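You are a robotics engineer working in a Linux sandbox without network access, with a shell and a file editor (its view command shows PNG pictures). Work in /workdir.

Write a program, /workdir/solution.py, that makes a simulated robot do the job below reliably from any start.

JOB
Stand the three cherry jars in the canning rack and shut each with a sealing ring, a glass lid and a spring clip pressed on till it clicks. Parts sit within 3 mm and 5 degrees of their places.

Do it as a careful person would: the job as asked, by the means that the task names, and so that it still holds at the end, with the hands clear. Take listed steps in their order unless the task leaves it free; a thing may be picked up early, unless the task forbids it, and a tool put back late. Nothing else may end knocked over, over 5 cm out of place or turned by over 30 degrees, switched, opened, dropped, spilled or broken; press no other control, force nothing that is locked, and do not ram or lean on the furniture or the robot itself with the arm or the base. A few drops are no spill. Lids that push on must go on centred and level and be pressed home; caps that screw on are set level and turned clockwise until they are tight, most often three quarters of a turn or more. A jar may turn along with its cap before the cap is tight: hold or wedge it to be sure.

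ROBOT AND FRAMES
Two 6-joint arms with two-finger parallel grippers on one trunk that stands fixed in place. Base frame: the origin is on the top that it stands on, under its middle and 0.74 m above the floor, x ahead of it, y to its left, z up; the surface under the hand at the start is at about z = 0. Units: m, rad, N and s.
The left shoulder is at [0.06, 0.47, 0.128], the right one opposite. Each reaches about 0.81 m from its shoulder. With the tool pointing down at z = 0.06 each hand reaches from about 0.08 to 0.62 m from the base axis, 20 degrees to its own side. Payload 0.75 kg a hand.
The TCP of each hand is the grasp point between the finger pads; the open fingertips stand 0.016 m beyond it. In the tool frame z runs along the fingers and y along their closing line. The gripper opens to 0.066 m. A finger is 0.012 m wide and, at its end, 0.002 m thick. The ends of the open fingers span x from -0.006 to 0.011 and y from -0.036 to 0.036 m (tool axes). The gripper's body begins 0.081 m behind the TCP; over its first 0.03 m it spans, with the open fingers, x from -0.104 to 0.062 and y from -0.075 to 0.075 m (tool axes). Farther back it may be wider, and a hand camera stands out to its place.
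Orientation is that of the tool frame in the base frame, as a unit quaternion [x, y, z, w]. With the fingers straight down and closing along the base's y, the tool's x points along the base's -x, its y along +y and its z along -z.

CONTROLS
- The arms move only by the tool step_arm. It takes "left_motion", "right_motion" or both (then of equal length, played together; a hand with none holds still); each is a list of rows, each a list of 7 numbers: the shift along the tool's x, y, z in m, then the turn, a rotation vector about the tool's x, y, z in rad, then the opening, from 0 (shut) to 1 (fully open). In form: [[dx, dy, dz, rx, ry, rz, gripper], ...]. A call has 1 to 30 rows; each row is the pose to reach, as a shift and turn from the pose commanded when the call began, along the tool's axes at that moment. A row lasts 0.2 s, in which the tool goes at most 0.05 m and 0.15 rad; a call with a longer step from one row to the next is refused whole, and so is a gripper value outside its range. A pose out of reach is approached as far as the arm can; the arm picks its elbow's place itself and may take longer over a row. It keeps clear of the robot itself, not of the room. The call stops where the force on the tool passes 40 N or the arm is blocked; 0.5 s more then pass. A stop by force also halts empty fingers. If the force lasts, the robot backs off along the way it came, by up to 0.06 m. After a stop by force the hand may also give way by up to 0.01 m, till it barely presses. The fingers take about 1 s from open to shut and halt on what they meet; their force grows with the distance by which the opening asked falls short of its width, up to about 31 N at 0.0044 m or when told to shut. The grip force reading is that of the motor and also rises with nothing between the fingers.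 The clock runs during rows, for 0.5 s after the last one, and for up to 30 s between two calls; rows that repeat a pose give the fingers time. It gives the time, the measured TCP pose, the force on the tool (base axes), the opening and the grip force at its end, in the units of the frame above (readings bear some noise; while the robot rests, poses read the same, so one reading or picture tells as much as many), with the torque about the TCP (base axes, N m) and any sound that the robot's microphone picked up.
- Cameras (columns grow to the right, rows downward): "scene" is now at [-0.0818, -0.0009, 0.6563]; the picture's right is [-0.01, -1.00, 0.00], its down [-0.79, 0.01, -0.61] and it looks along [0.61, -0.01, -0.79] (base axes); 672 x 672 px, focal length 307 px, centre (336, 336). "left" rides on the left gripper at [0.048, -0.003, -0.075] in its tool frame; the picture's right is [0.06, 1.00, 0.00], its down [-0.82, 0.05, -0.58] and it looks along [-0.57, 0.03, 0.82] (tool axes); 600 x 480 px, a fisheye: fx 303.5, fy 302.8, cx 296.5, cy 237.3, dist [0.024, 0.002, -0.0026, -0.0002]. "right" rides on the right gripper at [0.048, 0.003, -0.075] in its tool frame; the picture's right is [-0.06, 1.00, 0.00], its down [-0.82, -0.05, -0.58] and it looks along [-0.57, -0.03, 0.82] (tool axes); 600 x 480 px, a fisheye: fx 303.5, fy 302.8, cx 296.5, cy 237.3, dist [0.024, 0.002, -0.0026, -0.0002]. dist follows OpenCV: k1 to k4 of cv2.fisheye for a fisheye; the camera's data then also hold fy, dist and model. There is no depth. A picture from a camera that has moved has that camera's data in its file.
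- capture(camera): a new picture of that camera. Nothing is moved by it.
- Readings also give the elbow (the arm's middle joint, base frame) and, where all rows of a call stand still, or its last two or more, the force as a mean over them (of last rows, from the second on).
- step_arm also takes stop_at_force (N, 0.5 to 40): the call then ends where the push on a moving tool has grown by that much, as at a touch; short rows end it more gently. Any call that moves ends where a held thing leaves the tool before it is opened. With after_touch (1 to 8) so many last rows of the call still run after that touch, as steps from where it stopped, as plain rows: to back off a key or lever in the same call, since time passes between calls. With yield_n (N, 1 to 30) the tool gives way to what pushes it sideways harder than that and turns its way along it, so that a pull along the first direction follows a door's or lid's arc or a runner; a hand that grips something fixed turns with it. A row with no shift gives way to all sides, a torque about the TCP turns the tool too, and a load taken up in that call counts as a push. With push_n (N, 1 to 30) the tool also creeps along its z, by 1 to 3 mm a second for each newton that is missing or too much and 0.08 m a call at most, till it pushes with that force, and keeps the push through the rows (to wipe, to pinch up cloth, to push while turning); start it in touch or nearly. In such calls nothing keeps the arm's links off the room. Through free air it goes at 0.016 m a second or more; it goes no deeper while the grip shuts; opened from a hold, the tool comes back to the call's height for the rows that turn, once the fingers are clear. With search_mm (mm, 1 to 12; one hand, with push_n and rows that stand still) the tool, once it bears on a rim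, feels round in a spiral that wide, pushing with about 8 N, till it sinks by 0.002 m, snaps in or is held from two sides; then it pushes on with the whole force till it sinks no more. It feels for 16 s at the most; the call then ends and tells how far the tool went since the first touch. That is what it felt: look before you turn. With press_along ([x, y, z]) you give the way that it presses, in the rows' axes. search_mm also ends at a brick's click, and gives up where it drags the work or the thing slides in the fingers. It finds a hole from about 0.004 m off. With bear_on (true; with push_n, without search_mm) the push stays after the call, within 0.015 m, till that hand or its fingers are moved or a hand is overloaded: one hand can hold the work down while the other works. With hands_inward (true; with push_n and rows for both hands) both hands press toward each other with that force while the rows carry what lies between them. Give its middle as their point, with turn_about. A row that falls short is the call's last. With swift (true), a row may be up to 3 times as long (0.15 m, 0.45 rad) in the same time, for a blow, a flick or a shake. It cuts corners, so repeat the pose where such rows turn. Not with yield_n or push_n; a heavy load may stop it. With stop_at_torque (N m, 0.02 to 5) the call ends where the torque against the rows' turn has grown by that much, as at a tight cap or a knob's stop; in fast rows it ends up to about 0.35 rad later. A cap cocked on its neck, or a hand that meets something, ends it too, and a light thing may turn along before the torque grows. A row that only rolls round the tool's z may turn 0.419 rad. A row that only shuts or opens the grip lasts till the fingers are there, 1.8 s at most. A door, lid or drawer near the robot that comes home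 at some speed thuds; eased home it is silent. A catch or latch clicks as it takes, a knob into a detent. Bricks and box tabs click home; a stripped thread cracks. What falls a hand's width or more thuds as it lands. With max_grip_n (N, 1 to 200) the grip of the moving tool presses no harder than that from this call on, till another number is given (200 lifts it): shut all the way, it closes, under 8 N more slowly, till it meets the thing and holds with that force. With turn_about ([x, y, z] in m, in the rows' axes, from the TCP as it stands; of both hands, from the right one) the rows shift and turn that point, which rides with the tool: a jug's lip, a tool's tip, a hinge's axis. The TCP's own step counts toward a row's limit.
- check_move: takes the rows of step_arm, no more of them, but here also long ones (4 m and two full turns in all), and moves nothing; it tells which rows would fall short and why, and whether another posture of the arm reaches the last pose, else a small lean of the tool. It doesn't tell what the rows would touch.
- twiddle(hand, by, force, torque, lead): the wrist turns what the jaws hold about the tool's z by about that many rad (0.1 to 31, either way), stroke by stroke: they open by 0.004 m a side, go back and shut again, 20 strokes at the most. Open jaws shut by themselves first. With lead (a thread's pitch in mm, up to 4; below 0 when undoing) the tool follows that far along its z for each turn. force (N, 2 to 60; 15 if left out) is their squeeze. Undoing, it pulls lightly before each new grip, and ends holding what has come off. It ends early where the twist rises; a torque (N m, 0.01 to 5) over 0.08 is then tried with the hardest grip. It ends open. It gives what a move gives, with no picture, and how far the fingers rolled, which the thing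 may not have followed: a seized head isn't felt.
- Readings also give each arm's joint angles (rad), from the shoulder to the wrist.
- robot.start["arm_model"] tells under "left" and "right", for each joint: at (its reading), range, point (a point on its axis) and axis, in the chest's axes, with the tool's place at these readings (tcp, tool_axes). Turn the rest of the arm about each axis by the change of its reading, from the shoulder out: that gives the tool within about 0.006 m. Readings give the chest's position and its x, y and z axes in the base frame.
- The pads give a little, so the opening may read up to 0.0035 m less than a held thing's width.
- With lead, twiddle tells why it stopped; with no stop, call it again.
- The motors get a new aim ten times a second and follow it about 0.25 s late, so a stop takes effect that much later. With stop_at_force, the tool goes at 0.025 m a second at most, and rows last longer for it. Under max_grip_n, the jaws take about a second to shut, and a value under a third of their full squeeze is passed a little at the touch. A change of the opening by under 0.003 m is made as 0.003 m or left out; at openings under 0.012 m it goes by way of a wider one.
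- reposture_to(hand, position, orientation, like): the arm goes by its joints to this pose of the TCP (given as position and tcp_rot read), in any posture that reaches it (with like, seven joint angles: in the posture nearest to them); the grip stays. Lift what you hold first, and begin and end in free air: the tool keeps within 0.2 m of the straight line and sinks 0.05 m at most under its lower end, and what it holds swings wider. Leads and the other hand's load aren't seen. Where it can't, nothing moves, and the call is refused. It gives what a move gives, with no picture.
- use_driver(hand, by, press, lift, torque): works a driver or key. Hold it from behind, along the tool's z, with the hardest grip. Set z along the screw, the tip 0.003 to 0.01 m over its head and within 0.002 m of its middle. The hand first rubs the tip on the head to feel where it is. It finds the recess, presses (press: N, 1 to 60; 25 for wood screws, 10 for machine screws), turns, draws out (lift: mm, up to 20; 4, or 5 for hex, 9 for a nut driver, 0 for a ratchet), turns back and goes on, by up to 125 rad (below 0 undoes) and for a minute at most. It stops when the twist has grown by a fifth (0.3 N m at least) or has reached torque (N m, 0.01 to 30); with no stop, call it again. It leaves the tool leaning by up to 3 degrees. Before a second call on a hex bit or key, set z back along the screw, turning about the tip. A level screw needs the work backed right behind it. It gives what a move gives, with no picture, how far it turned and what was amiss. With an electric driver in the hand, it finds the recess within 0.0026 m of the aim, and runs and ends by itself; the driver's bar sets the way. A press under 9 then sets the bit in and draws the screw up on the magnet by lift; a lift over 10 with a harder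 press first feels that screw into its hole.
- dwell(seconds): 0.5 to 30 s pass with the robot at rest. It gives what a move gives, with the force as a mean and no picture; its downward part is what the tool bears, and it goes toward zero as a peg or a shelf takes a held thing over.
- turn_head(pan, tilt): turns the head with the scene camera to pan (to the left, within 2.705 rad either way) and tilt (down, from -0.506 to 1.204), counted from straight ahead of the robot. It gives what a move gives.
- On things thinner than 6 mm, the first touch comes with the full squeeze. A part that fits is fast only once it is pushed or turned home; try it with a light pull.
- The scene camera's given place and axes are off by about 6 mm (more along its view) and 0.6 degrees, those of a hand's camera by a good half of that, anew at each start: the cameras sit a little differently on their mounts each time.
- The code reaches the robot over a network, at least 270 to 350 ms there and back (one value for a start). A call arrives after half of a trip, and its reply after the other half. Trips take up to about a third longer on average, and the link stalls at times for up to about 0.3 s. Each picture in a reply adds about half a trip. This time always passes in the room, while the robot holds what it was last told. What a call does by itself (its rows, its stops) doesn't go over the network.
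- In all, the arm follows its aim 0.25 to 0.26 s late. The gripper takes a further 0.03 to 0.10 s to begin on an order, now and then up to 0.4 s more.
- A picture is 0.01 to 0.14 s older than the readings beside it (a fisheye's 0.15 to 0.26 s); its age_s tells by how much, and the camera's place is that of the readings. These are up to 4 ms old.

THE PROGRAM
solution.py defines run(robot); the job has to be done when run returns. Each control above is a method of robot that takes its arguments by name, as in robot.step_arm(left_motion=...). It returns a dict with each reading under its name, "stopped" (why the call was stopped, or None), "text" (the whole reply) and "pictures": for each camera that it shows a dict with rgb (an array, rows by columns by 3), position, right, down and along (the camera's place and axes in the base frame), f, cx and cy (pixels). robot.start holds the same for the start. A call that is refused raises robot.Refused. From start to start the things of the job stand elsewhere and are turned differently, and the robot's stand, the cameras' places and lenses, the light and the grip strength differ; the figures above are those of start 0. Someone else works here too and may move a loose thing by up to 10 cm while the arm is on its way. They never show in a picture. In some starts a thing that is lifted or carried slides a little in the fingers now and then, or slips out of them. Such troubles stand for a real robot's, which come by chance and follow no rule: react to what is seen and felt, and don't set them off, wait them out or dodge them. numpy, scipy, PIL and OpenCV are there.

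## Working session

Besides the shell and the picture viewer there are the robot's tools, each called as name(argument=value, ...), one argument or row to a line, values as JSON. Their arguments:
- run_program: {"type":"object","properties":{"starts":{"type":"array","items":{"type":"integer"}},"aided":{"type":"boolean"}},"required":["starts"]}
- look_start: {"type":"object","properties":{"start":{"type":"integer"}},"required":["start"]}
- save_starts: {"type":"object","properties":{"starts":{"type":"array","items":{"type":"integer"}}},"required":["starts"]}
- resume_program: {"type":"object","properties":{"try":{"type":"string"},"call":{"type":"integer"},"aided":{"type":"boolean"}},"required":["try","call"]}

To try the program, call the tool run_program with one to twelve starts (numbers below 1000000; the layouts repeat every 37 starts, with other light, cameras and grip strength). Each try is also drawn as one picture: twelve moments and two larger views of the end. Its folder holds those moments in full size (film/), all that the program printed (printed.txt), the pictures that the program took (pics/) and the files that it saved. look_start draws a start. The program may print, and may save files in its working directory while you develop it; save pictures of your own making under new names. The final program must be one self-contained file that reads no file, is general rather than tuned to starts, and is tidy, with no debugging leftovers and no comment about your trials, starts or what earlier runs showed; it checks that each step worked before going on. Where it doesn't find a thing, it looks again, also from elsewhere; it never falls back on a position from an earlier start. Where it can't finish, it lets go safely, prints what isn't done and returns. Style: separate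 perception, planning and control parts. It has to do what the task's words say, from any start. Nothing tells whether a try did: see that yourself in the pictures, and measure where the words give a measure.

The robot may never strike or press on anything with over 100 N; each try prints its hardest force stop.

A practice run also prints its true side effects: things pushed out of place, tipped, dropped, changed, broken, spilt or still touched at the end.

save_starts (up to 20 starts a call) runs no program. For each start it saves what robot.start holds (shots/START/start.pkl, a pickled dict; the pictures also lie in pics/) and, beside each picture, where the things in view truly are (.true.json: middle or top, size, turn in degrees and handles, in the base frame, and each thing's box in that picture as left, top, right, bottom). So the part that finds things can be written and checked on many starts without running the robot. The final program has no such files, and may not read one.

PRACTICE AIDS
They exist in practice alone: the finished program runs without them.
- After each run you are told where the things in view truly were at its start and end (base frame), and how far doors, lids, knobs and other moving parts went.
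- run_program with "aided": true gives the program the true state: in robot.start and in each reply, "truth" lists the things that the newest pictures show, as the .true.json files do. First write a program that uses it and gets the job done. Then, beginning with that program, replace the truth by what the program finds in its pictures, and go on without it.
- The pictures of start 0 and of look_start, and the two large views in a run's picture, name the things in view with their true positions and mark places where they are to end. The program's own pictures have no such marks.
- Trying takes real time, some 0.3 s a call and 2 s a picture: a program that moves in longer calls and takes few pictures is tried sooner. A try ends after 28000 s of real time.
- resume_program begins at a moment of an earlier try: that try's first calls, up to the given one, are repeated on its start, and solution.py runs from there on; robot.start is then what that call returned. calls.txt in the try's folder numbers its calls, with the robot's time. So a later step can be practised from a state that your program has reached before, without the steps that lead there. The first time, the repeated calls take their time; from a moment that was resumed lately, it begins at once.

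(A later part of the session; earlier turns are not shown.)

```bash
cd /workdir && cat dev/src/30_calibration.py dev/src/50_planning.py
```

```text
# =====================================================================================
# Perception
# =====================================================================================

def brightness(view):
    return np.log(view.rgb.mean(2) + 8)


def find_holes(view, centre):
    """Pixels of the round dark holes on the rack's plate around centre."""
    plan = Plan.around(centre, 0.16, 0.0007)
    grey = plan.draw(view, brightness(view), PLATE_TOP)
    smooth = plan.blur(grey, 0.0012)
    around = np.min([np.roll(smooth, tuple(np.rint(step[:2] * 0.0053 / plan.step).astype(int)), (0, 1))
                     for step in spokes(12)], 0)
    spots = plan.peaks(plan.blur(grey, 0.003) - plan.blur(grey, 0.001), 0.002, 0.02)
    cells = np.rint((spots[:, :2] - plan.low) / plan.step).astype(int)
    spots = spots[(around - smooth)[cells[:, 1], cells[:, 0]] > 0.12]
    return view.project(np.c_[spots[:, :2], np.full(len(spots), PLATE_TOP)])


def align_holes(seen, rack, reach, swing, zoom):
    """Move points seen on the plate so that most of them lie on the rack's holes."""
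    plan = Plan.around((0, 0), 0.26, 0.001)
    gaps = cKDTree(HOLES[:, :2]).query(plan.xy, distance_upper_bound=0.008)[0]
    reward = np.exp(-(gaps / 0.0025) ** 2)
    local = apply(inv(rack), seen)
    shifts = Plan.around((0, 0), reach, 0.002).xy.reshape(-1, 1, 2)
    best, moved = -1.0, None
    for angle, scale in itertools.product(np.arange(-swing, swing + 0.01, 0.025),
                                          np.arange(1 - zoom, 1.01 + zoom, 0.03)):
        trials = scale * (local @ turn(2, angle))[:, :2] + shifts
        cells = np.clip(np.rint((trials - plan.low) / plan.step).astype(int), 0, len(reward) - 1)
        scores = reward[cells[..., 1], cells[..., 0]].sum(1)
        if scores.max() > best:
            best, moved = scores.max(), trials[scores.argmax()]
    return moved


def match_holes(view, rack, reach, swing=0.0, zoom=0.0):
    """Which holes a view shows, their pixels and the camera pose that they imply; or None."""
    pixels = find_holes(view, rack[:3, 3])
    if len(pixels) < 12:
        return None
    holes, tree = apply(rack, HOLES), cKDTree(HOLES[:, :2])
    local = align_holes(view.on_level(pixels, PLATE_TOP), rack, reach, swing, zoom)
    trial = View.__new__(View)
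    vars(trial).update(vars(view))
    for gate in (0.004, 0.003, 0.002, 0.001):
        gaps, index = tree.query(local)
        good = gaps < gate
        if good.sum() < 12:
            return None
        fit = least_squares(
            lambda step: (view.project(holes[index[good]], trial.camera @ small_pose(step))
                          - pixels[good]).ravel(), np.zeros(6), loss="soft_l1", f_scale=0.4)
        trial.camera = trial.camera @ small_pose(fit.x)
        local = apply(inv(rack), trial.on_level(pixels, PLATE_TOP))[:, :2]
    if good.sum() < 0.55 * len(pixels) or fit.fun.std() > 0.5:
        return None
    return index[good], pixels[good], trial.camera


def slopes(function, at, steps):
    """A function's value and its derivatives by finite differences."""
    value = function(at)
    return value, np.transpose([(function(at + step) - value) / step.sum() for step in np.diag(steps)])


class Calibration:
    """Fits both arms' errors and the rack's place to the holes that the hand cameras saw."""

    PIXEL_NOISE = 0.25
    HOLES_PER_VIEW = 12

    def __init__(self, models, rack):
        self.models = models
        self.place = np.array([rack[0, 3], rack[1, 3], bearing(rack[:, 0])])
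        self.first_place = self.place.copy()
        self.sightings = []
        size = len(ArmModel.SPREAD)
        self.columns = {side: np.r_[k * size:(k + 1) * size, 2 * size:2 * size + 3]
                        for k, side in enumerate(SIDES)}
        self.spread = np.r_[ArmModel.SPREAD, ArmModel.SPREAD, 0.01, 0.01, 0.1]
        self.information = np.diag(self.spread ** -2)

    @property
    def rack(self):
        return flat_pose(*self.place[:2], 0.0, self.place[2])

    def _linearise(self, side, q, view, index):
        """Where holes should show, how that depends on the unknowns, and the view's weight."""
        model, errors = self.models[side], self.models[side].errors

        def pixels(unknowns):
            model.set_errors(unknowns[:-3])
            rack = flat_pose(*unknowns[-3:-1], 0.0, unknowns[-1])
            return view.project(apply(rack, HOLES[index]), model.camera(q)).ravel()

        value, slope = slopes(pixels, np.r_[errors, self.place], np.full(len(errors) + 3, 1e-5))
        model.set_errors(errors)
        full = np.zeros((len(value), len(self.spread)))
        full[:, self.columns[side]] = slope
        return value, full, self.HOLES_PER_VIEW / len(index) / self.PIXEL_NOISE ** 2

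    def add(self, side, q, view, index, pixels):
        """Take in one view and refit; returns the worst view's misfit in pixels."""
        self.sightings.append((side, q, view, index, pixels))
        for _ in range(3):
            offsets = np.concatenate([self.models[s].errors for s in SIDES]
                                     + [self.place - self.first_place])
            self.information, pull, misfits = np.diag(self.spread ** -2), offsets / self.spread ** 2, []
            for *sighting, seen in self.sightings:
                value, slope, weight = self._linearise(*sighting)
                self.information = self.information + weight * slope.T @ slope
                pull = pull + weight * slope.T @ (value - seen.ravel())
                misfits.append(np.sqrt(np.mean((value - seen.ravel()) ** 2)))
            offsets = offsets - np.linalg.solve(self.information, pull)
            for s in SIDES:
                self.models[s].set_errors(offsets[self.columns[s][:-3]])
            self.place = self.first_place + offsets[-3:]
        return max(misfits)

    def gain(self, side, q, view):
        """How much a view from these joint angles would tell."""
        _, slope, weight = self._linearise(side, q, view, np.arange(0, len(HOLES), 5))
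        return np.linalg.slogdet(self.information + weight * slope.T @ slope)[1]


# =====================================================================================
# Planning
# =====================================================================================

@dataclass
class Box:
    frame: np.ndarray
    half: tuple

    def distance(self, points):
        beyond = np.abs((points - self.frame[:3, 3]) @ self.frame[:3, :3]) - self.half
        return norm(np.maximum(beyond, 0), axis=-1) + np.minimum(beyond.max(-1), 0)


@dataclass
class Post:
    """An upright cylinder that stands on the table."""
    centre: np.ndarray
    radius: float
    top: float

    def distance(self, points):
        out = np.hypot(points[..., 0] - self.centre[0], points[..., 1] - self.centre[1]) - self.radius
        up = points[..., 2] - self.top
        return np.hypot(np.maximum(out, 0), np.maximum(up, 0)) + np.minimum(np.maximum(out, up), 0)


@dataclass
class Rod:
    start: np.ndarray
    end: np.ndarray
    radius: float

    def distance(self, points):
        along, offset = self.end - self.start, points - self.start
        share = np.clip((offset * along).sum(-1) / (along * along).sum(-1), 0, 1)
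        return norm(offset - share[..., None] * along, axis=-1) - self.radius


def box_points(low, high, spacing):
    """Points over the surface of a box."""
    lines = [np.linspace(a, b, int(np.ceil((b - a) / spacing)) + 1) for a, b in zip(low, high)]
    grid = np.stack(np.meshgrid(*lines), -1).reshape(-1, 3)
    return grid[(np.isclose(grid, low) | np.isclose(grid, high)).any(1)]


def drum_points(radius, low, high):
    return np.concatenate([radius * spokes(12) + height * Z
                           for height in np.linspace(low, high, int((high - low) / 0.03) + 2)])


FINGER_TIP = 0.016
TIP = np.array([0.003, 0.0, FINGER_TIP])
FULL_OPENING = 0.066
# Cross-sections of a finger: place along the tool's z, least and greatest x, thickness.
FINGER_SECTIONS = np.array([[-0.081, -0.02, 0.02, 0.03], [-0.052, -0.028, 0.029, 0.032],
                            [-0.04, -0.023, 0.023, 0.029], [-0.02, -0.014, 0.018, 0.02],
                            [0.0, -0.008, 0.013, 0.0095], [FINGER_TIP, -0.003, 0.009, 0.003]])
HAND_BODY = np.concatenate([box_points((-0.022, -0.078, -0.098), (0.022, 0.078, -0.075), 0.025),
                            box_points((-0.118, -0.024, -0.135), (-0.04, 0.024, -0.096), 0.025),
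                            box_points((0.042, -0.012, -0.092), (0.062, 0.012, -0.072), 0.02),
                            drum_points(0.04, -0.19, -0.1)])


def finger_points(width):
    points = []
    for z in (FINGER_TIP, 0.008, 0.0, -0.012, -0.026, -0.04, -0.052, -0.066):
        low, high, thick = (np.interp(z, FINGER_SECTIONS[:, 0], FINGER_SECTIONS[:, k]) for k in (1, 2, 3))
        points += [(x, sign * (width / 2 + y), z)
                   for x in (low, high) for y in (0.0, thick) for sign in (-1, 1)]
    return np.array(points)


def hand_points(width, load=None):
    """Points over the hand and its load, and the room that each is to be given."""
    points = np.concatenate([HAND_BODY, finger_points(width)])
    room = np.interp(points[:, 2], (-0.07, FINGER_TIP), (0.007, 0.0))
    if load is None:
        return points, room
    return np.r_[points, load], np.r_[room, np.zeros(len(load))]


def robot_fixtures(shoulders):
    """The head's pole and the feet of the arms."""
    shapes = [Post(np.zeros(3), 0.055, 0.12), Rod(0.1 * Z, np.array([-0.09, 0.0, 0.6]), 0.03)]
    for shoulder in shoulders:
        shapes += [Post(shoulder, 0.105, 0.02), Post(shoulder, 0.07, 0.16),
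                   Box(pose((shoulder[0] - 0.12, shoulder[1], 0.04)), (0.09, 0.06, 0.04))]
    return shapes


def arm_shapes(model, q):
    """An arm as an obstacle for the other."""
    (elbow, wrist, _), tool = model.nominal.chain(q), model.tool(q)
    return [Rod(model.nominal.shoulder, elbow, 0.07), Rod(elbow, wrist, 0.06),
            Rod(wrist, tool[:3, 3], 0.05), Box(tool @ pose((-0.02, 0, -0.08)), (0.1, 0.09, 0.065))]


class Planner:
    """Collision checks and paths for one arm with its fingers and load as they are."""

    JOINT_MARGIN = 0.12
    LEAST_ELBOW, LEAST_WRIST = 0.5, 0.25
    MOST_FOREARM_ROLL = 1.75
    LINK_RADIUS = 0.045

    def __init__(self, model, obstacles, width=FULL_OPENING, load=None):
        self.model, self.obstacles = model, obstacles
        self.points, self.room = hand_points(width, load)
        self.low = model.nominal.low + self.JOINT_MARGIN
        self.high = model.nominal.high - self.JOINT_MARGIN
        self.low[[2, 3, 4]] = self.LEAST_ELBOW, -self.MOST_FOREARM_ROLL, self.LEAST_WRIST
        self.high[3] = self.MOST_FOREARM_ROLL

    def allowed(self, q):
        return bool(np.all((q >= self.low) & (q <= self.high)))

    def posture(self, tool):
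        """Joint angles for a tool pose in the usual posture, or None."""
        return next((q for q in self.model.solutions(tool) if self.allowed(q)), None)

    def clearance(self, path):
        """The least gap to anything, for each set of joint angles."""
        path = np.atleast_2d(path)
        elbow, wrist, _ = self.model.nominal.chain(path)
        tools = self.model.tool(path)
        hand = self.points @ tools[:, :3, :3].transpose(0, 2, 1) + tools[:, None, :3, 3]
        shares = np.linspace(0, 1.05, 8)[:, None]
        forearm = elbow[:, None] + shares * (wrist - elbow)[:, None]
        upper_arm = Rod(self.model.nominal.shoulder, elbow[:, None], self.LINK_RADIUS)
        gaps = (np.minimum(hand[..., 2] + 0.002, upper_arm.distance(hand)) - self.room).min(1)
        for shape in self.obstacles:
            gaps = np.minimum(gaps, shape.distance(forearm).min(1) - self.LINK_RADIUS)
            near = shape.distance(tools[:, :3, 3] - 0.07 * tools[:, :3, 2]) < gaps + 0.2
            if near.any():
                gaps[near] = np.minimum(gaps[near], (shape.distance(hand[near]) - self.room).min(1))
        return gaps

    def line(self, q, goal):
        """Joint angles along the straight line from the tool's pose at q to goal, or None."""
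        start = self.model.tool(q)
        count = int(max(norm(goal[:3, 3] - start[:3, 3]) / 0.008,
                        norm(to_rotvec(inv(start) @ goal)) / 0.05)) + 1
        path = [q]
        for share in np.arange(1, count + 1) / count:
            tool = blend(start, goal, share)
            if not self.model.solutions(tool):
                return None
            path.append(self.model.solve(tool, path[-1]))
        path = np.array(path)
        slack = self.JOINT_MARGIN / 2
        return path if np.all((path > self.low - slack) & (path < self.high + slack)) else None

    def _free(self, first, second, margin):
        steps = np.abs(second - first) / (0.03, 0.03, 0.04, 0.08, 0.08, 0.15)
        return self.clearance(np.linspace(first, second, int(steps.max()) + 2)).min() > margin

    def route(self, start, goal, margin=0.025):
        """Corners of a free path in joint space."""
        margin = min(margin, self.clearance([start, goal]).min() - 0.002)
        random = np.random.default_rng(0)
        reached, corners = [[start], [goal]], [start, goal]
        for attempt in range(400):
            if all(self._free(a, b, margin) for a, b in zip(corners, corners[1:])):
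                return self._shorten(corners, margin)
            mix = start + random.uniform() * (goal - start)
            spread = min(1.0, 0.1 + attempt / 60)
            via = np.clip(mix + spread * (random.normal(size=6) * (0.5, 0.4, 0.4, 0.4, 0.4, 0.6)
                                          - (0, 0.5, 0.1, 0, -0.3, 0)), self.low, self.high)
            links = [next((k for k in range(min(len(side), 5))
                           if self._free(side[k], via, margin) and (k == 0 or side[k] is not via)), None)
                     for side in reached]
            if None not in links:
                ahead, behind = (side[:1] + side[k:k + 1] * (k > 0) for side, k in zip(reached, links))
                corners = ahead + [via] + behind[::-1]
            for side, k in zip(reached, links):
                if k == 0:
                    side.insert(1, via)
        raise Trouble("no free way for the arm")

    def _shorten(self, corners, margin):
        for k in range(1, len(corners) - 1):
            for _ in range(4):
                straighter = (corners[k - 1] + 4 * corners[k] + corners[k + 1]) / 6
                if self._free(corners[k - 1], straighter, margin) and \
                        self._free(straighter, corners[k + 1], margin):
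                    corners[k] = straighter
        return np.array(corners)

    def best(self, tools, near, margin, costs=None):
        """Of some tool poses the cheapest that is in reach and clear: (index, joint angles)."""
        options = []
        for k, tool in enumerate(tools):
            q = self.posture(tool)
            if q is not None:
                options.append((travel(near, q) + (0 if costs is None else costs[k]), k, q))
        for _, k, q in sorted(options, key=lambda option: option[0]):
            if self.clearance(q)[0] > margin:
                return k, q
        return None, None


def travel(first, second):
    """A rough price of moving between two sets of joint angles."""
    return float(np.abs(second - first) @ (0.3, 0.3, 0.2, 0.15, 0.1, 0.1))


SIGHT = unit(np.array([-0.25, 0.0, 1.0]))


def viewing_pose(model, target, distance, azimuth, slant, roll):
    """A tool pose that shows target clear of the fingers, seen slanted towards azimuth."""
    level = turn(1, -np.arctan2(SIGHT[0], SIGHT[2]))
    axes = tool_axes(azimuth, slant) @ turn(2, roll) @ level
    return pose(target - axes @ (model.mount[:3, 3] + distance * SIGHT), axes)


def pinch_pose(point, azimuth, lean):
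    """The tool pose with the middle of the fingertips at point and a level closing line."""
    axes = tool_axes(azimuth, lean)
    return pose(point - axes @ TIP, axes)
```

```bash
cd /workdir && cat dev/src/55_handling.py dev/src/60_control.py
```

```text
HULLS = {"jar": drum_points(JAR_RADIUS, 0.0, JAR_HEIGHT),
         "ring": np.r_[drum_points(RING_OUTER, 0.0, RING_HEIGHT), [TAB_END * X]],
         "lid": np.r_[drum_points(LID_RADIUS, LID_PLUG, LID_HEIGHT), 0.017 * spokes(12)],
         "clip": np.r_[CLIP_LINE - CLIP_HALF * Y, CLIP_LINE + CLIP_HALF * Y]}
SYMMETRY = {"jar": 24, "ring": 1, "lid": 24, "clip": 2}


def about_z(count):
    return [flat_pose(0, 0, 0, angle) for angle in np.arange(count) * 2 * np.pi / count]


def thing_shape(thing):
    hull = HULLS[thing.kind]
    if thing.kind != "clip" and thing.frame[2, 2] > 0.99:
        return Post(thing.position, JAR_RADIUS + 0.001, thing.position[2] + hull[:, 2].max())
    low, high = hull.min(0), hull.max(0)
    return Box(thing.frame @ pose((low + high) / 2), (high - low) / 2)


def rack_shapes(rack):
    shapes = [Post(rack[:3, 3], RACK_RADIUS, PLATE_TOP)]
    shapes += [Post(cup, CUP_RADIUS, CUP_TOP) for cup in apply(rack, CUPS)]
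    return shapes + [Box(rack @ flat_pose(*HANDLE_OUT * heading(angle), angle),
                         (0.005, HANDLE_HALF, HANDLE_TOP)) for angle in HANDLES]


@dataclass
class Grasp:
    """A way to hold a thing: the tool in the thing's frame, and what the fingers do."""
    tool: np.ndarray
    cost: float
    opening: float
    width: float
    force: float


def clip_grasps():
    """By the hump at any slant, or by a leg of a clip that lies on its side."""
    grasps = []
    for lean in rad([0, 15, -15, -30, -40, -45, -50, -70, -90, 90]):
        tip = (0.0, 0.003 * np.sin(lean), 0.0022 + 0.0055 * abs(np.sin(lean)))
        grasps.append(Grasp(pinch_pose(tip, rad(90), lean), 0.1 * abs(lean), 0.034, 0.0235, 200))
    for side, roll in itertools.product((-1, 1), (0, np.pi)):
        tool = pinch_pose((side * 0.0294, -0.002, -0.011), rad(90), rad(-90))
        grasps.append(Grasp(tool @ pose(TIP) @ flat_pose(0, 0, 0, roll) @ pose(-TIP), 0.5, 0.013, 0.001, 200))
    return grasps


LEANS = rad([0, 12, -12, 22, -22, 31, -31, 39, -39, 46])
GRASPS = {"jar": [Grasp(pinch_pose(0.055 * Z, 0.0, lean), 0.0, FULL_OPENING, 0.054, 200)
                  for lean in LEANS],
          "ring": [Grasp(pinch_pose((0.0345, 0.0, -0.0005), 0.0, lean), 0.0, 0.022, 0.0093, 18)
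                   for lean in LEANS],
          "lid": [Grasp(pinch_pose(0.011 * Z, 0.0, lean), 0.0, FULL_OPENING, 0.0545, 18)
                  for lean in LEANS],
          "clip": clip_grasps()}
# How far above its place a thing, or above a thing the hand, is clear of it.
HEADROOM = {"jar": 0.04, "ring": 0.025, "lid": 0.025, "clip": 0.04}


def strain(q):
    """A price for postures that are stretched, twisted or near the straight wrist."""
    return (0.6 * max(0.0, 1.1 - q[2]) + 0.05 * q[3] ** 2 + 0.5 * max(0.0, 0.6 - q[4])
            + 0.2 * max(0.0, abs(q[5]) - 2.4))


def best_landing(planner, tools, rise, costs=None):
    """Of tool poses that are entered from rise away, the cheapest: (cost, index)."""
    options = []
    for k, tool in enumerate(tools):
        q = planner.posture(tool)
        above = None if q is None else planner.posture(shifted(tool, rise))
        if above is not None and np.abs(above - q).max() < 0.7:
            options.append((k, q, (q + above) / 2, above))
    if not options:
        return np.inf, None
    gaps = planner.clearance([q for option in options for q in option[1:]]).reshape(-1, 3).min(1)
    return min((strain(q) + 0.3 * angle_between(tools[k][:3, 2], -Z) ** 2 + 25 * max(0.0, 0.008 - gap) + (0 if costs is None else costs[k])
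                if gap > 0.0005 else np.inf, k) for (k, q, _, _), gap in zip(options, gaps))


@dataclass
class Move:
    """Picking a thing up and putting it down with one arm."""
    cost: float = np.inf
    side: str = None
    grasp: Grasp = None
    hold: np.ndarray = None
    goal: np.ndarray = None


def plan_picks(model, obstacles, thing):
    """For each grasp that works, its cost, the grasp and the tool in the thing's frame."""
    picks = []
    for grasp in GRASPS[thing.kind]:
        holds = [spin @ grasp.tool for spin in about_z(SYMMETRY[thing.kind])]
        cost, k = best_landing(Planner(model, obstacles, grasp.opening),
                               [thing.frame @ hold for hold in holds], HEADROOM[thing.kind] * thing.up)
        if np.isfinite(cost):
            picks.append((cost + grasp.cost, grasp, holds[k]))
    return sorted(picks, key=lambda pick: pick[0])


def plan_move(models, thing, goals, at_pick, at_place, costs=None):
    """The cheapest move of a thing to one of some goals, given the obstacles at either end."""
    best = Move()
    for side, model in models.items():
        for cost, grasp, hold in plan_picks(model, at_pick, thing):
            if cost < best.cost:
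                more, k = best_landing(Planner(model, at_place, grasp.opening),
                                       [goal @ hold for goal in goals], HEADROOM[thing.kind] * Z, costs)
                if cost + more < best.cost:
                    best = Move(cost + more, side, grasp, hold, goals[k])
    return best


# =====================================================================================
# Control
# =====================================================================================

class Arm:
    """Drives one arm, allowing for the sag and the friction of its soft joints."""

    STIFFNESS = np.array([43.0, 265.0, 227.0, 10.4, 37.0, 10.4])
    SAG = np.array([0.0, 0.0026, 0.002, 0.015, 0.012, 0.0])
    FRICTION = np.array([0.002, 0.006, 0.005, 0.0035, 0.0035, 0.0035])
    LOAD_FRICTION = np.array([0.0, 0.0011, 0.0004, 0.0, 0.002, 0.0])
    LEAST_SWING = np.array([0.012, 0.015, 0.015, 0.02, 0.02, 0.02])
    ROW_SHIFT, ROW_TURN, MOST_ROWS = 0.048, 0.145, 30

    def __init__(self, robot, side):
        self.robot, self.side = robot, side
        self.model = ArmModel(robot.start, side)
        self.nominal = self.model.nominal
        self.opening = FULL_OPENING
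        self.payload = 0.0
        self.bias = np.zeros(6)
        self.going = np.zeros(6)
        self.sounds = ""
        self._read(robot.start)
        self.wanted = self.q.copy()
        self.aim = None

    @property
    def tool(self):
        return self.model.tool(self.q)

    def _read(self, reply):
        """Take the joint angles that best agree with all the readings."""
        nominal, side = self.nominal, self.side
        coarse = np.array(reply[side + "_joint angles"])[nominal.JOINTS] * nominal.sign
        axes = Rotation.from_quat(reply[side + "_tcp_rot"]).as_matrix()

        def misfit(q):
            elbow, _, tool = nominal.chain(q)
            twist = tool[:3, :3].T @ axes
            return np.r_[(tool[:3, 3] - reply[side + "_position"]) / 1e-4,
                         (twist - twist.T)[[2, 0, 1], [1, 2, 0]] / 1.4e-3,
                         (elbow - reply[side + "_elbow"]) / 3e-4, (q - coarse) / 6e-4]

        value, slope = slopes(misfit, coarse, np.full(6, 1e-5))
        self.q = coarse - np.linalg.lstsq(slope, value, rcond=None)[0]
        self.width = reply[side + "_gripper_width"]
        self.reply = reply
        self.sounds += " ".join(line for line in reply["text"].splitlines() if "sound" in line or "heard" in line)

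    def _balanced(self, q):
        """The joint command that just bears the weight of arm and payload at q."""
        own = self.nominal.gravity(q)
        return q - self.SAG * own - (self.nominal.gravity(q, self.payload) - own) / self.STIFFNESS

    def _command(self, q):
        """The joint command that brings the joints to rest at q, given the way they are going."""
        self.going = np.clip(self.going + (q - self.wanted) / 0.002, -1, 1)
        self.wanted = q
        friction = self.FRICTION + self.LOAD_FRICTION * np.abs(self.nominal.gravity(q, self.payload))
        return self._balanced(q) + self.going * friction + self.bias

    def _ease(self):
        """Aim at where the arm stands, so that no joint is left straining against its friction."""
        self.wanted, self.going, self.bias = self.q.copy(), np.zeros(6), np.zeros(6)
        return self._balanced(self.q)

    def take_over(self):
        """Give the arm a known aim where it stands."""
        command = self._ease()
        self.aim = self.nominal.forward(command)
        self._read(self.robot.reposture_to(
            hand=self.side, position=self.aim[:3, 3].tolist(),
            orientation=Rotation.from_matrix(self.aim[:3, :3]).as_quat().tolist(),
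            like=np.insert(command * self.nominal.sign, 2, 0.0).tolist()))

    def _send(self, aims, **options):
        """Play aims of the tool as rows, with rows between them where they lie far apart."""
        rows, last = [], self.aim
        for aim in aims:
            count = int(max(norm(aim[:3, 3] - last[:3, 3]) / self.ROW_SHIFT,
                            norm(to_rotvec(inv(last) @ aim)) / self.ROW_TURN)) + 1
            rows += [blend(last, aim, (k + 1) / count) for k in range(count)]
            last = aim
        for first in range(0, len(rows), self.MOST_ROWS):
            chunk = rows[first:first + self.MOST_ROWS]
            steps = inv(self.aim) @ np.array(chunk)
            motion = np.c_[steps[:, :3, 3], to_rotvec(steps), np.full(len(chunk), self.opening / FULL_OPENING)]
            reply = self.robot.step_arm(**{self.side + "_motion": motion.tolist()}, **options)
            self._read(reply)
            self.aim = chunk[-1]
            if reply["stopped"]:
                self.take_over()
                raise Trouble(f"the {self.side} arm was stopped: {reply['stopped']}")

    def play(self, path, push=None):
        """Go through joint angles, one set a row; push is a force for the tool to exert."""
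        idle = np.ptp([self.wanted, *path], axis=0) < 0.003
        commands = np.array([np.where(idle, self._balanced(self.q), self._command(q)) for q in path])
        if push is not None:
            commands += self.nominal.levers(path[-1], self.nominal.forward(path[-1])[:3, 3]) @ push / self.STIFFNESS
        self._send(self.nominal.forward(commands))

    def timed(self, corners, pace):
        """Rows along a path in joint space that start and end gently; pace is in metres a row."""
        dense = np.concatenate([corners[:1]] + [
            np.linspace(a, b, int(np.abs(b - a).max() / 0.04) + 2)[1:] for a, b in zip(corners, corners[1:])])
        tools = self.nominal.forward(dense)
        lengths = np.maximum(norm(np.diff(tools[:, :3, 3], axis=0), axis=1),
                             norm(to_rotvec(inv(tools[:-1]) @ tools[1:]), axis=1) / 3.2)
        along = np.r_[0, np.cumsum(lengths + 1e-9)]
        count = max(2, int(np.ceil(along[-1] / pace)) + 1)
        speeds = np.minimum(1, np.minimum(np.arange(count) + 0.7, count - np.arange(count) - 0.3) / 1.7)
        marks = along[-1] * np.cumsum(speeds) / speeds.sum()
        return np.transpose([np.interp(marks, along, joint) for joint in dense.T])

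    def travel(self, corners, pace=0.04):
        """Follow a path through free air."""
        self.bias = np.zeros(6)
        self.play(self.timed(np.asarray(corners), pace))
        if norm(self.tool[:3, 3] - self.model.tool(self.wanted)[:3, 3]) > 0.02:
            self.take_over()
            raise Trouble(f"the {self.side} arm fell short of its goal")

    def straight(self, start, goal, pace):
        """Joint angles, one set a row, along a straight line between two tool poses."""
        length = max(norm(goal[:3, 3] - start[:3, 3]), norm(to_rotvec(inv(start) @ goal)) / 3.2)
        count = max(1, int(np.ceil(length / pace - 1e-6)))
        return [self.model.solve(blend(start, goal, (k + 1) / count), self.wanted) for k in range(count)]

    def slide(self, goal, pace=0.008, rest=0):
        """Move the tool along a straight line."""
        path = self.straight(self.model.tool(self.wanted), goal, pace)
        self.play(path + path[-1:] * rest)

    def miss(self, goal, point=(0.0, 0.0, 0.0)):
        """How far a point of the hand is from where it would be at the goal, and the twist."""
        tool = self.tool
        return apply(tool, point) - apply(goal, point), norm(to_rotvec(inv(goal) @ tool))

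    def settle(self, goal, point=TIP, within=0.0007, hop=0.014, tries=6):
        """Come down onto a pose in free air, again and again till a point of the hand is there."""
        q = self.model.solve(goal, self.wanted)
        lift = self.model.solve(shifted(goal, hop * Z), q) - q
        lift = np.where(np.abs(lift) < self.LEAST_SWING, np.copysign(self.LEAST_SWING, lift), lift)
        for _ in range(tries):
            self.play(list(self.timed([self.wanted, q + lift], 0.025))
                      + [q + share * lift for share in (1, 0.66, 0.33, 0, 0, 0)])
            shift, twist = self.miss(goal, point)
            if norm(shift * (1, 1, 0.5)) < within and twist < 0.015:
                break
            self.bias += 0.7 * np.clip(q - self.q, -0.02, 0.02)
        return shift

    def grip(self, width, force=200):
        """Set the opening and wait for the fingers."""
        self.opening = float(np.clip(width, 0.0, FULL_OPENING))
        self._send([self.nominal.forward(self._ease())] * 3, max_grip_n=force)

    def look(self):
        """A picture of the hand's camera with the arm at rest."""
        self._send([self.nominal.forward(self._ease())] * 2)
        view = View(self.robot.capture(camera=self.side)["pictures"][self.side], self.model.camera(self.q))
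        view.tool, view.width = self.tool, self.width
        return view
```

```bash
cd /workdir && cat dev/harness.py dev/exp_common.py dev/lib.py dev/mk.sh dev/build.py dev/crops.py; cat dev/x7.py
```

```text
# ---- dev harness
import pickle, time, traceback, sys
np.set_printoptions(precision=4,suppress=True,linewidth=200)
deg=np.degrees
class Spy:
    def __init__(s,robot):
        s._r=robot; s.start=robot.start; s.Refused=robot.Refused; s.log=[]; s.truth=robot.start.get('truth'); s.n=0; s.clock=0
    def __getattr__(s,k):
        if k.startswith('__'): raise AttributeError(k)
        def call(**kw):
            d=getattr(s._r,k)(**kw); s.n+=1; s.clock=d.get('clock',s.clock)
            if d.get('truth'): s.truth=d['truth']
            if k!='capture': s.log.append((s.n,k,kw,{a:b for a,b in d.items() if a not in('truth','pictures')}))
            return d
        return call
    def __reduce__(s): return (dict,())
VIEWS=[]
def keep(tag,view,**kw):
    d=dict(vars(view)); d['rgb']=d['rgb'].astype(np.uint8); d={k:v for k,v in d.items() if not(isinstance(v,np.ndarray) and v.size>1000 and k!='rgb')}
    VIEWS.append(dict(tag=tag,view=d,truth=SPY.truth,n=SPY.n,**kw)); return view
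def things(name,truth=None): return [t for t in (truth or SPY.truth) if t['name']==name]
def all_truth():
    SPY.capture(camera='scene'); return SPY.truth
class _P(pickle.Pickler):
    def reducer_override(s,o):
        if isinstance(o,type) and globals().get(o.__name__) is o and o.__module__==__name__: return (eval,('__import__("sys")._cls["%s"]'%o.__name__,))
        return NotImplemented
sys._cls=globals()
def checkpoint(name,obj):
    with open(f'ck_{name}.pkl','wb') as f: _P(f).dump((SPY.n,obj))
    print('CHECKPOINT',name,'call',SPY.n,'t',SPY.clock)
def restore(path):
    n,obj=pickle.load(open(path,'rb')); SPY.n=n; return obj
def dev_run(fn):
    def run(robot):
        global SPY
        SPY=Spy(robot); t=time.time()
        try: fn(SPY)
        except Exception: traceback.print_exc(file=sys.stdout)
        finally:
            pickle.dump(dict(log=SPY.log,views=VIEWS),open('log.pkl','wb'))
            print('calls',SPY.n,'real',round(time.time()-t),'cpu',round(time.process_time()))
    return run
def truth_obstacles(truth,skip=None):
    out=[]
    for t in truth:
        c=np.array(t['centre']);n=t['name'];F=flat_pose(*c,rad(t['yaw']))
        if skip is not None and norm(c[:2]-skip[:2])<.012 and n not in('canning rack','ring board','clip board'): continue
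        if n=='canning rack':
            out+=rack_shapes(flat_pose(c[0],c[1],0,rad(t['yaw'])))
        elif 'jar' in n or 'lid' in n: out.append(Post(c,.029,t['foot_top_z'][1]))
        elif n=='leaflet': out.append(Box(F,np.array(t['size'])/2))
        elif 'pot' in n: out+=[Post(c,.123,.17),Box(F,(.157,.04,.085))]
        elif n=='ring board': out.append(Box(flat_pose(c[0],c[1],0,rad(t['yaw'])),(.135,.105,.008)))
        elif n=='clip board': out+=[Box(flat_pose(c[0],c[1],0,rad(t['yaw'])),(.135,.04,.008))]+[Box(F@pose(k*X),(.025,.013,.019)) for k in (-.09,0,.09)]
    return out
class Rig:
    def __init__(s,robot):
        s.robot=robot; s.arms={k:Arm(robot,k) for k in SIDES}; s.truth=robot.start['truth']
        if not any('pot' in t['name'] for t in s.truth): s.truth=s.truth+[dict(name='pot',centre=[.628,.48,.085],yaw=0)]
    def planner(s,arm,skip=None,load=None):
        other=s.arms['left' if arm.side=='right' else 'right']
        return Planner(arm.model,truth_obstacles(s.truth,skip)+robot_fixtures([a.nominal.shoulder for a in s.arms.values()])+arm_shapes(other.model,other.q),arm.opening,load)
    def go(s,arm,q,**kw):
        if q.shape==(4,4): q=s.planner(arm).posture(q)
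        arm.travel(s.planner(arm,**kw).route(arm.wanted,q))
    def park(s,arm):
        sh=arm.nominal.shoulder; az=np.sign(sh[1])*.5
        s.go(arm,pose(sh*[1,1,0]+.22*heading(az)+.28*Z,tool_axes(az)))
    def calibrate(s,n=9):
        t=things('canning rack',s.truth)[0]
        s.cal=Calibration({k:a.model for k,a in s.arms.items()},flat_pose(*t['centre'][:2],0,rad(t['yaw'])))
        s.cal.spread[-3:]=[.0003,.0003,.01]
        rng=np.random.default_rng(0)
        for a in s.arms.values(): a.take_over()
        for a in s.arms.values(): s.park(a)
        for a in s.arms.values():
            pl=s.planner(a);c=s.cal.rack[:3,3];az=bearing(c-a.nominal.shoulder);Q=[]
            while len(Q)<60:
                q=pl.posture(viewing_pose(a.model,c,rng.uniform(.19,.34),az+rng.uniform(-1.8,1.8),rng.uniform(0,.85),rng.uniform(-np.pi,np.pi)))
                if q is not None and pl.clearance(q)[0]>.06: Q.append(q)
            v=View(s.robot.start['pictures'][a.side],np.eye(4))
            for k in range(n):
                q=max(Q,key=lambda q:s.cal.gain(a.side,q,v)-1.*travel(a.q,q))
                s.go(a,q);v=keep('cal',a.look(),q=a.q,side=a.side)
                m=match_holes(v,s.cal.rack,*((.04,.125,.09) if k<2 else (.02,.05,.03)))
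                if m is None: print('no match');Q=[x for x in Q if x is not q];continue
                e=(m[2]-v.camera)[:3,3]*1e3
                print(a.side,k,len(m[0]),'pred err',e.round(1),deg(to_rotvec(inv(v.camera)@m[2])).round(2),'fit',round(s.cal.add(a.side,a.q,v,m[0],m[1]),2),'track',((a.q-a.wanted)*1e3).round())
            print((a.model.errors*1e3).round(1))
            s.park(a)
        s.cal.sightings=[]
    def view(s,arm,target,dist,az,slant,tag,margin=.02,**kw):
        pl=s.planner(arm)
        k,q=pl.best([viewing_pose(arm.model,target,dist,az,slant,r) for r in np.arange(0,6.28,.26)],arm.q,margin)
        if q is None: print('no view',tag,az,slant);return
        s.go(arm,q);return keep(tag,arm.look(),target=target,**kw)
def tr(name,near,cam='scene'):
    SPY.capture(camera=cam);T=things(name)
    if not T: return None
    t=min(T,key=lambda t:norm(np.array(t['centre'])-near));return t
def show(label,arm,name):
    tip=apply(arm.tool,TIP);t=tr(name,tip,arm.side)
    print(label,'tip',(tip*1e3).round(1),'w %.1f gf %.1f'%(arm.width*1e3,arm.reply[arm.side+'_grasp_force']),'F',arm.reply[arm.side+'_wrist_force'],'|',t and (t['centre'],t['yaw'],t['tilt'],t['foot_top_z']))
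def choose(rig,arm,poses,skip=None,margin=-1):
    k,q=rig.planner(arm,skip).best(poses,arm.q,margin);return poses[k]
def watch(rig,arm,p,tag):
    other=rig.arms['left' if arm.side=='right' else 'right'];keep(tag,other.look(),target=p)
def resume(robot,path):
    rig=restore('/workdir/runs/'+path);rig.robot=robot
    for a in rig.arms.values(): a.robot=robot
    return rig,rig.arms['left'],rig.arms['right']
KIND={'open cherry jar':'jar','sealing ring':'ring','glass lid':'lid','spring clip':'clip'}
def as_thing(t):
    k=KIND[t['name']];c=np.array(t['centre']);y=rad(t['yaw'])
    if k=='clip': return Thing(k,pose(c,turn(2,y)@turn(0,rad(t['tilt'])))@pose(.0065*Z))
    if k=='ring': return Thing(k,flat_pose(*c[:2],t['foot_top_z'][0],y+np.pi/2)@pose(-.0045*X))
    return Thing(k,flat_pose(*c[:2],t['foot_top_z'][0],0))
def obst(rig,skip):
    return truth_obstacles(rig.truth,skip)+robot_fixtures([a.nominal.shoulder for a in rig.arms.values()])
def pick(rig,th,goals,sides=SIDES,name=None):
    m=plan_move({k:rig.arms[k].model for k in sides},th,goals,obst(rig,th.position),obst(rig,goals[0][:3,3]))
    A=rig.arms[m.side];G=th.frame@m.hold;print('move',m.side,round(m.cost,2),'tool z pick',G[:3,2],'place',(m.goal@m.hold)[:3,2])
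    A.grip(m.grasp.opening);rig.go(A,shifted(G,.04*th.up),skip=th.position);n=SPY.n;print(A.settle(shifted(G,.012*th.up)),SPY.n-n);A.slide(G,.004,2)
    A.grip(0,m.grasp.force);print('miss',A.miss(G,TIP));H=inv(A.tool)@th.frame;show('grip',A,name);keep('grip',A.look(),target=th.position)
    A.slide(shifted(G,.04*Z),.006,2);show('lifted',A,name);keep('held',A.look(),target=(A.tool@H)[:3,3])
    return A,m,H
import sys,pickle,glob,json
sys.path.insert(0,'/workdir/dev')
exec(''.join(open(f).read() for f in sorted(glob.glob('/workdir/dev/src/*.py'))))
from mont import mont
np.set_printoptions(precision=4,suppress=True,linewidth=200)
deg=np.degrees
def load(run):
    d=pickle.load(open(glob.glob(f'/workdir/runs/{run}*/log.pkl')[0],'rb'))
    for v in d['views']:
        w=View.__new__(View); vars(w).update(v['view']); w.rgb=w.rgb.astype(np.float32); v['view']=w
    return d
def bgr(v): return np.ascontiguousarray(np.clip(v.rgb,0,255).astype(np.uint8)[...,::-1])
def crop(v,p,half=100,s=2,draw=None,gain=1):
    c=v.project(np.array(p)); M=np.array([[s,0,-s*(c[0]-half)],[0,s,-s*(c[1]-half)]])
    im=cv2.warpAffine(np.clip(bgr(v)*float(gain),0,255).astype(np.uint8),M,(int(2*half*s),int(2*half*s)),flags=cv2.INTER_CUBIC)
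    for pts,col in (draw or []):
        px=v.project(pts).reshape(-1,2)@M[:,:2].T+M[:,2]
        for x in px:
            if np.all(np.abs(x)<5000): cv2.circle(im,tuple(np.rint(x*8).astype(int).tolist()),6,col,-1,cv2.LINE_AA,3)
    return im
exec(open('/workdir/dev/harness.py').read());exec(open('/workdir/dev/exp_common.py').read())
class SPY: n=0
#!/bin/sh
# usage: mk.sh experiment.py
cd /workdir && cat dev/exp_common.py $1 > dev/e.py && python3 dev/build.py dev/e.py && python3 -m py_compile solution.py
import sys,glob
src=''.join(open(f).read() for f in sorted(glob.glob('/workdir/dev/src/*.py')))
open('/workdir/dev/sol.py','w').write(src)
if len(sys.argv)>1:
    src+='\n\n'+open('/workdir/dev/harness.py').read()+'\n'+open(sys.argv[1]).read()
open('/workdir/solution.py','w').write(src)
from lib import *
d=load(sys.argv[1])
mont([crop(v['view'],v['target'],int(sys.argv[2]),160/int(sys.argv[2]),gain=1.3) for v in d['views']],4,'v/a.png')
print([v['tag'] for v in d['views']])
@dev_run
def run(robot):
    rig,P,H=restore('/workdir/runs/020_start0/ck_over.pkl');rig.robot=robot
    for a in rig.arms.values(): a.robot=robot
    L,R=rig.arms['left'],rig.arms['right'];name='spring clip';cup=np.array([.3425,.0925,0.01])
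    known=set(L.reply)
    L.slide(shifted(P,.002*Z),.004,2);show('  ',L,name)
    for f in (8,14,20,24,28,32,36):
        try: L.play([L.wanted]*3,push=-f*Z)
        except Trouble as e: print(e);break
        print(f,(L.miss(P,H[:3,3])[0]*1e3).round(1),round(L.miss(P)[1],3),[l for l in L.reply['text'].splitlines() if l.split(':')[0] not in known and 'allow' not in l and 'mean' not in l]);show('  ',L,name)
    L.play([L.wanted]*2);L.grip(.034);L.slide(shifted(P,.03*Z),.006,2);show('released',L,name);keep('rel',L.look(),target=cup+.1*Z);watch(rig,L,cup+.1*Z,'w3')
    print([(t['name'],t['centre'],t['tilt'],t['foot_top_z']) for t in SPY.truth if norm(np.array(t['centre'][:2])-cup[:2])<.02])
```

View /workdir/start0/pics/000_scene.png

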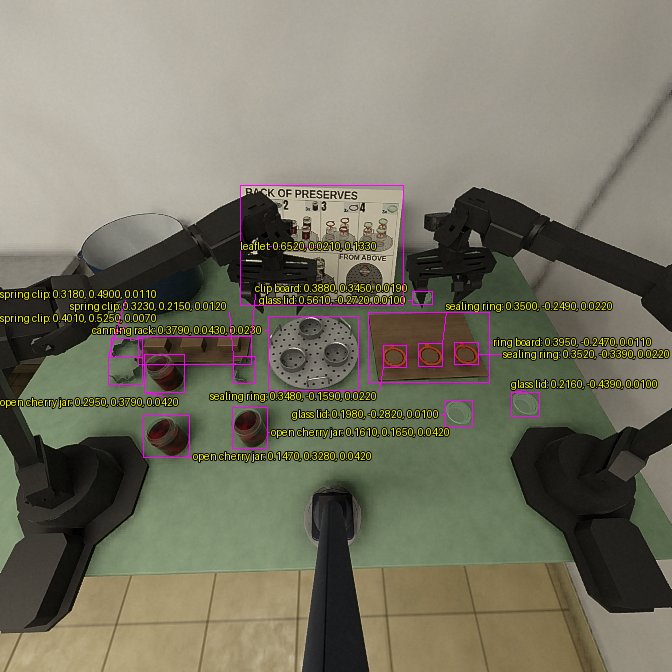

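```bash
cd /workdir && cat dev/x6.py; cat dev/list.py; python3 dev/list.py 0 1; ls runs; cat runs/020_start0/printed.txt | head -60
```

```text
@dev_run
def run(robot):
    rig,L,R=resume(robot,'016_start0/ck_lid.pkl');rig.park(R)
    things('pot',rig.truth)[0]['centre'][1]=.51;things('pot',rig.truth)[0]['yaw']=90
    cup=np.array([.3425,.0925,0.01]);name='spring clip'
    rig.truth=[t for t in rig.truth if not(t['name']==name and t['centre'][0]<.33)]
    rig.view(R,cup+.1*Z,.26,bearing(cup-R.nominal.shoulder)+.3,1.25,'watch')
    th=as_thing(things(name,rig.truth)[0]);th.frame=th.frame@pose(-.001*Z);goals=[pose(cup+SEATS[th.kind]*Z)@flat_pose(0,0,0,rad(146+a)) for a in np.r_[-50:51:10,130:231:10]]
    rig.truth=[t for t in rig.truth if not(t['name']==name)]
    things('open cherry jar',rig.truth)[0]['foot_top_z']=[.01,.107]
    stage=[pose((.2,.14,.007),turn(2,a)@turn(0,np.pi/2)) for a in np.arange(12)*np.pi/6]
    costs=[plan_move({'left':L.model},Thing('clip',f),goals,obst(rig,None),obst(rig,cup)).cost for f in stage];print(np.round(costs,2));stage=[stage[np.argmin(costs)]]
    A,m,H=pick(rig,th,stage,['left'],name);P=m.goal@inv(H)
    rig.go(L,shifted(P,.04*Z),load=apply(H,HULLS['clip']));L.slide(shifted(P,.001*Z),.005,2);L.grip(.034);H=L.tool@H;L.slide(shifted(P,.04*Z));show('staged',L,name);print(H[:3,3])
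    rig.truth=[t for t in rig.truth if not(t['name']==name)]
    th=as_thing(tr(name,H[:3,3],'left'));print(th.frame[:3,3]);checkpoint('staged',(rig,th,goals))
    A,m,H=pick(rig,th,goals,['left'],name);P=m.goal@inv(H)
    rig.go(L,shifted(P,.06*Z),load=apply(H,HULLS['clip']));n=SPY.n;print(L.settle(shifted(P,.03*Z),H[:3,3]),SPY.n-n);show('over',L,name);keep('on',L.look(),target=cup+.1*Z);watch(rig,L,cup+.1*Z,'w1');checkpoint('over',(rig,P,H))
    for h in (.015,.008,.004,0,-.004,-.008,-.014,-.02):
        L.slide(shifted(P,h*Z),.003,2);print(h,(L.miss(P,H[:3,3])[0]*1e3).round(1),[l for l in L.reply['text'].splitlines() if not l.startswith(('left','right','chest','head','clock'))]);show('  ',L,name)
        if h in(.008,0,-.02): watch(rig,L,cup+.1*Z,'w')
    L.grip(.034);L.slide(shifted(P,.03*Z),.006,2);show('released',L,name);keep('rel',L.look(),target=cup+.1*Z);watch(rig,R.side and L,cup+.1*Z,'w3')
import json,sys,pickle
for s in map(int,sys.argv[1:]):
    th={}
    for c in ['scene','left','right']:
        for t in json.load(open(f'shots/{s}/pics/000_{c}.true.json'))['things']:
            th[(t['name'],tuple(t['centre']))]=t
    st=pickle.load(open(f'shots/{s}/start.pkl','rb'))
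    print('start',s,st['head pan, tilt'],st['left_position'],st['right_position'])
    for k in sorted(th):
        t=th[k]
        print('   ',t['name'],t['centre'],t['yaw'],t['tilt'],t['foot_top_z'],{a:b for a,b in t.items() if a not in('name','centre','yaw','tilt','foot_top_z','box','size')} or '')
start 0 [-0.012, 0.915] [0.3385, 0.0988, 0.2137] [0.3524, -0.2218, 0.2143]
    canning rack [0.379, 0.043, 0.023] -82.0 0 [0.0, 0.045] 
    clip board [0.388, 0.345, 0.019] -90.0 0 [0.0, 0.038] 
    glass lid [0.198, -0.282, 0.01] 170.0 0 [0.0, 0.019] 
    glass lid [0.216, -0.439, 0.01] -70.0 0 [0.0, 0.019] 
    glass lid [0.561, -0.272, 0.01] -164.0 0 [0.0, 0.019] 
    leaflet [0.652, 0.021, 0.133] -94.0 0 [0.0, 0.265] 
    open cherry jar [0.147, 0.328, 0.042] 149.0 0 [0.0, 0.085] 
    open cherry jar [0.161, 0.165, 0.042] 170.0 0 [0.0, 0.085] 
    open cherry jar [0.295, 0.379, 0.042] -119.0 0 [0.0, 0.085] 
    ring board [0.395, -0.247, 0.011] -89.0 0 [0.0, 0.022] 
    sealing ring [0.348, -0.159, 0.022] -89.0 0 [0.02, 0.023] 
    sealing ring [0.35, -0.249, 0.022] -89.0 0 [0.02, 0.023] 
    sealing ring [0.352, -0.339, 0.022] -89.0 0 [0.02, 0.023] 
    spring clip [0.318, 0.49, 0.011] -45.0 99 [-0.002, 0.024] 
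    spring clip [0.323, 0.215, 0.012] 167.0 91 [-0.001, 0.024] 
    spring clip [0.401, 0.525, 0.007] 107.0 90 [0.0, 0.014] 
start 1 [0.145, 1.127] [0.3281, 0.1274, 0.2137] [0.3676, -0.1962, 0.2144]
    canning rack [0.328, 0.079, 0.023] -94.0 0 [0.0, 0.045] 
    clip board [0.376, 0.38, 0.019] -90.0 0 [0.0, 0.038] 
    glass lid [0.305, -0.405, 0.01] -20.0 0 [0.0, 0.019] 
    glass lid [0.456, -0.19, 0.01] -171.0 0 [0.0, 0.019] 
    glass lid [0.571, -0.279, 0.01] -151.0 0 [0.0, 0.019] 
    leaflet [0.615, 0.155, 0.133] -90.0 0 [0.0, 0.265] 
    open cherry jar [0.184, 0.277, 0.042] -165.0 0 [0.0, 0.085] 
    open cherry jar [0.267, 0.413, 0.042] -143.0 0 [0.0, 0.085] 
    open cherry jar [0.27, 0.543, 0.042] -30.0 0 [0.0, 0.085] 
    ring board [0.323, -0.195, 0.011] -90.0 0 [0.0, 0.022] 
    sealing ring [0.278, -0.285, 0.022] -90.0 0 [0.02, 0.023] 
    sealing ring [0.278, -0.195, 0.022] -90.0 0 [0.02, 0.023] 
    sealing ring [0.278, -0.105, 0.022] -90.0 0 [0.02, 0.023] 
    spring clip [0.395, 0.538, 0.012] -40.0 91 [-0.001, 0.024] 
    spring clip [0.441, 0.262, 0.007] -115.0 90 [0.0, 0.014] 
    spring clip [0.49, 0.49, 0.007] -89.0 90 [0.0, 0.014] 
002_start1
004_start0
005_start4
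006_start0
007_start0
008_start0
009_start0
010_start0
011_start0
012_start0
013_start0
014_start0
015_start0
016_start0
017_start0
018_start0
019_start0
020_start0
021_start0
[0.71 1.09 0.81 0.76 0.76 0.68 0.82 0.85 0.71 0.65 0.64 0.67]
move left 0.71 tool z pick [-0. -0. -1.] place [ 0.  0. -1.]
[-0.0003  0.     -0.001 ] 1
miss (array([ 0.0004,  0.    , -0.0003]), np.float64(0.001020967333527701))
grip tip [404.8 495.3   4.7] w 3.0 gf 31.1 F [-1.1, 0.3, 0.3] | ([0.402, 0.526, 0.007], 104.0, 90, [0.0, 0.014])
lifted tip [403.6 495.   43.7] w 3.0 gf 31.0 F [-0.4, -0.6, -6.2] | ([0.401, 0.526, 0.046], 104.0, 90, [0.039, 0.053])
staged tip [192.8 171.   43.4] w 33.8 gf 0.0 F [0.2, -0.4, -6.3] | ([0.206, 0.144, 0.007], -64.0, 90, [0.0, 0.014])
[0.1989 0.1402 0.0076]
[0.2002 0.1412 0.007 ]
CHECKPOINT staged call 185 t 375.0
move left 0.64 tool z pick [ 0.5777  0.2818 -0.766 ] place [ 0.5321  0.551  -0.6428]
[-0.0002  0.0002  0.0009] 1
miss (array([-0.0007, -0.0005,  0.0005]), np.float64(0.009162634331353444))
grip tip [193.7 137.8   5.3] w 21.6 gf 31.0 F [0.0, -2.0, 0.9] | ([0.206, 0.144, 0.007], -65.0, 90, [0.0, 0.014])
lifted tip [193.7 138.7  44.9] w 21.6 gf 31.1 F [0.1, -0.4, -6.2] | ([0.206, 0.145, 0.047], -65.0, 90, [0.04, 0.054])
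[ 0.0001 -0.0002  0.0008] 5
over tip [343.7  93.6 143. ] w 21.5 gf 31.1 F [0.7, -1.8, 4.1] | ([0.343, 0.093, 0.13], 136.0, 0, [0.109, 0.15])
CHECKPOINT over call 208 t 415.1
0.015 [ 0.1  0.4 14.6] []
   tip [343.7  94.2 126.8] w 21.5 gf 31.3 F [-0.2, -2.3, 2.2] | ([0.343, 0.093, 0.113], 136.0, 1, [0.093, 0.134])
0.008 [ 0.6  0.2 10.2] []
   tip [344.2  94.  122.4] w 21.4 gf 31.3 F [1.9, -2.9, 4.6] | ([0.343, 0.093, 0.108], 136.0, 3, [0.086, 0.131])
0.004 [ 0.2 -0.2  4.3] []
   tip [343.8  93.6 116.5] w 20.4 gf 30.9 F [-0.9, 2.7, 2.1] | ([0.343, 0.093, 0.101], 136.0, 2, [0.08, 0.123])
0 [-0.1 -0.6  3.3] []
   tip [343.4  93.3 115.6] w 20.3 gf 30.8 F [0.0, -1.5, 6.2] | ([0.343, 0.092, 0.1], 136.0, 0, [0.079, 0.121])
-0.004 [-0.  -0.7  3.3] []
   tip [343.5  93.1 115.5] w 20.3 gf 31.2 F [-0.4, -4.0, 10.1] | ([0.343, 0.092, 0.1], 136.0, 0, [0.079, 0.12])
-0.008 [ 0.3 -1.3  3.1] []
   tip [343.7  92.5 115.4] w 20.2 gf 31.1 F [-2.4, -0.8, 13.1] | ([0.343, 0.092, 0.1], 135.0, 0, [0.079, 0.12])
-0.014 [ 0.8 -2.   3.3] []
   tip [344.1  91.7 115.5] w 20.2 gf 31.1 F [-4.1, -0.3, 17.0] | ([0.343, 0.091, 0.1], 135.0, 0, [0.079, 0.12])
-0.02 [ 1.5 -3.6  3.6] []
   tip [344.7  90.  115.9] w 20.2 gf 30.8 F [-3.2, -1.4, 20.9] | ([0.344, 0.09, 0.1], 134.0, 1, [0.079, 0.121])
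released tip [343.3  93.9 141.8] w 34.1 gf 0.0 F [0.8, -1.5, -5.9] | ([0.342, 0.091, 0.1], 134.0, 0, [0.08, 0.121])
calls 237 real 158 cpu 6
```

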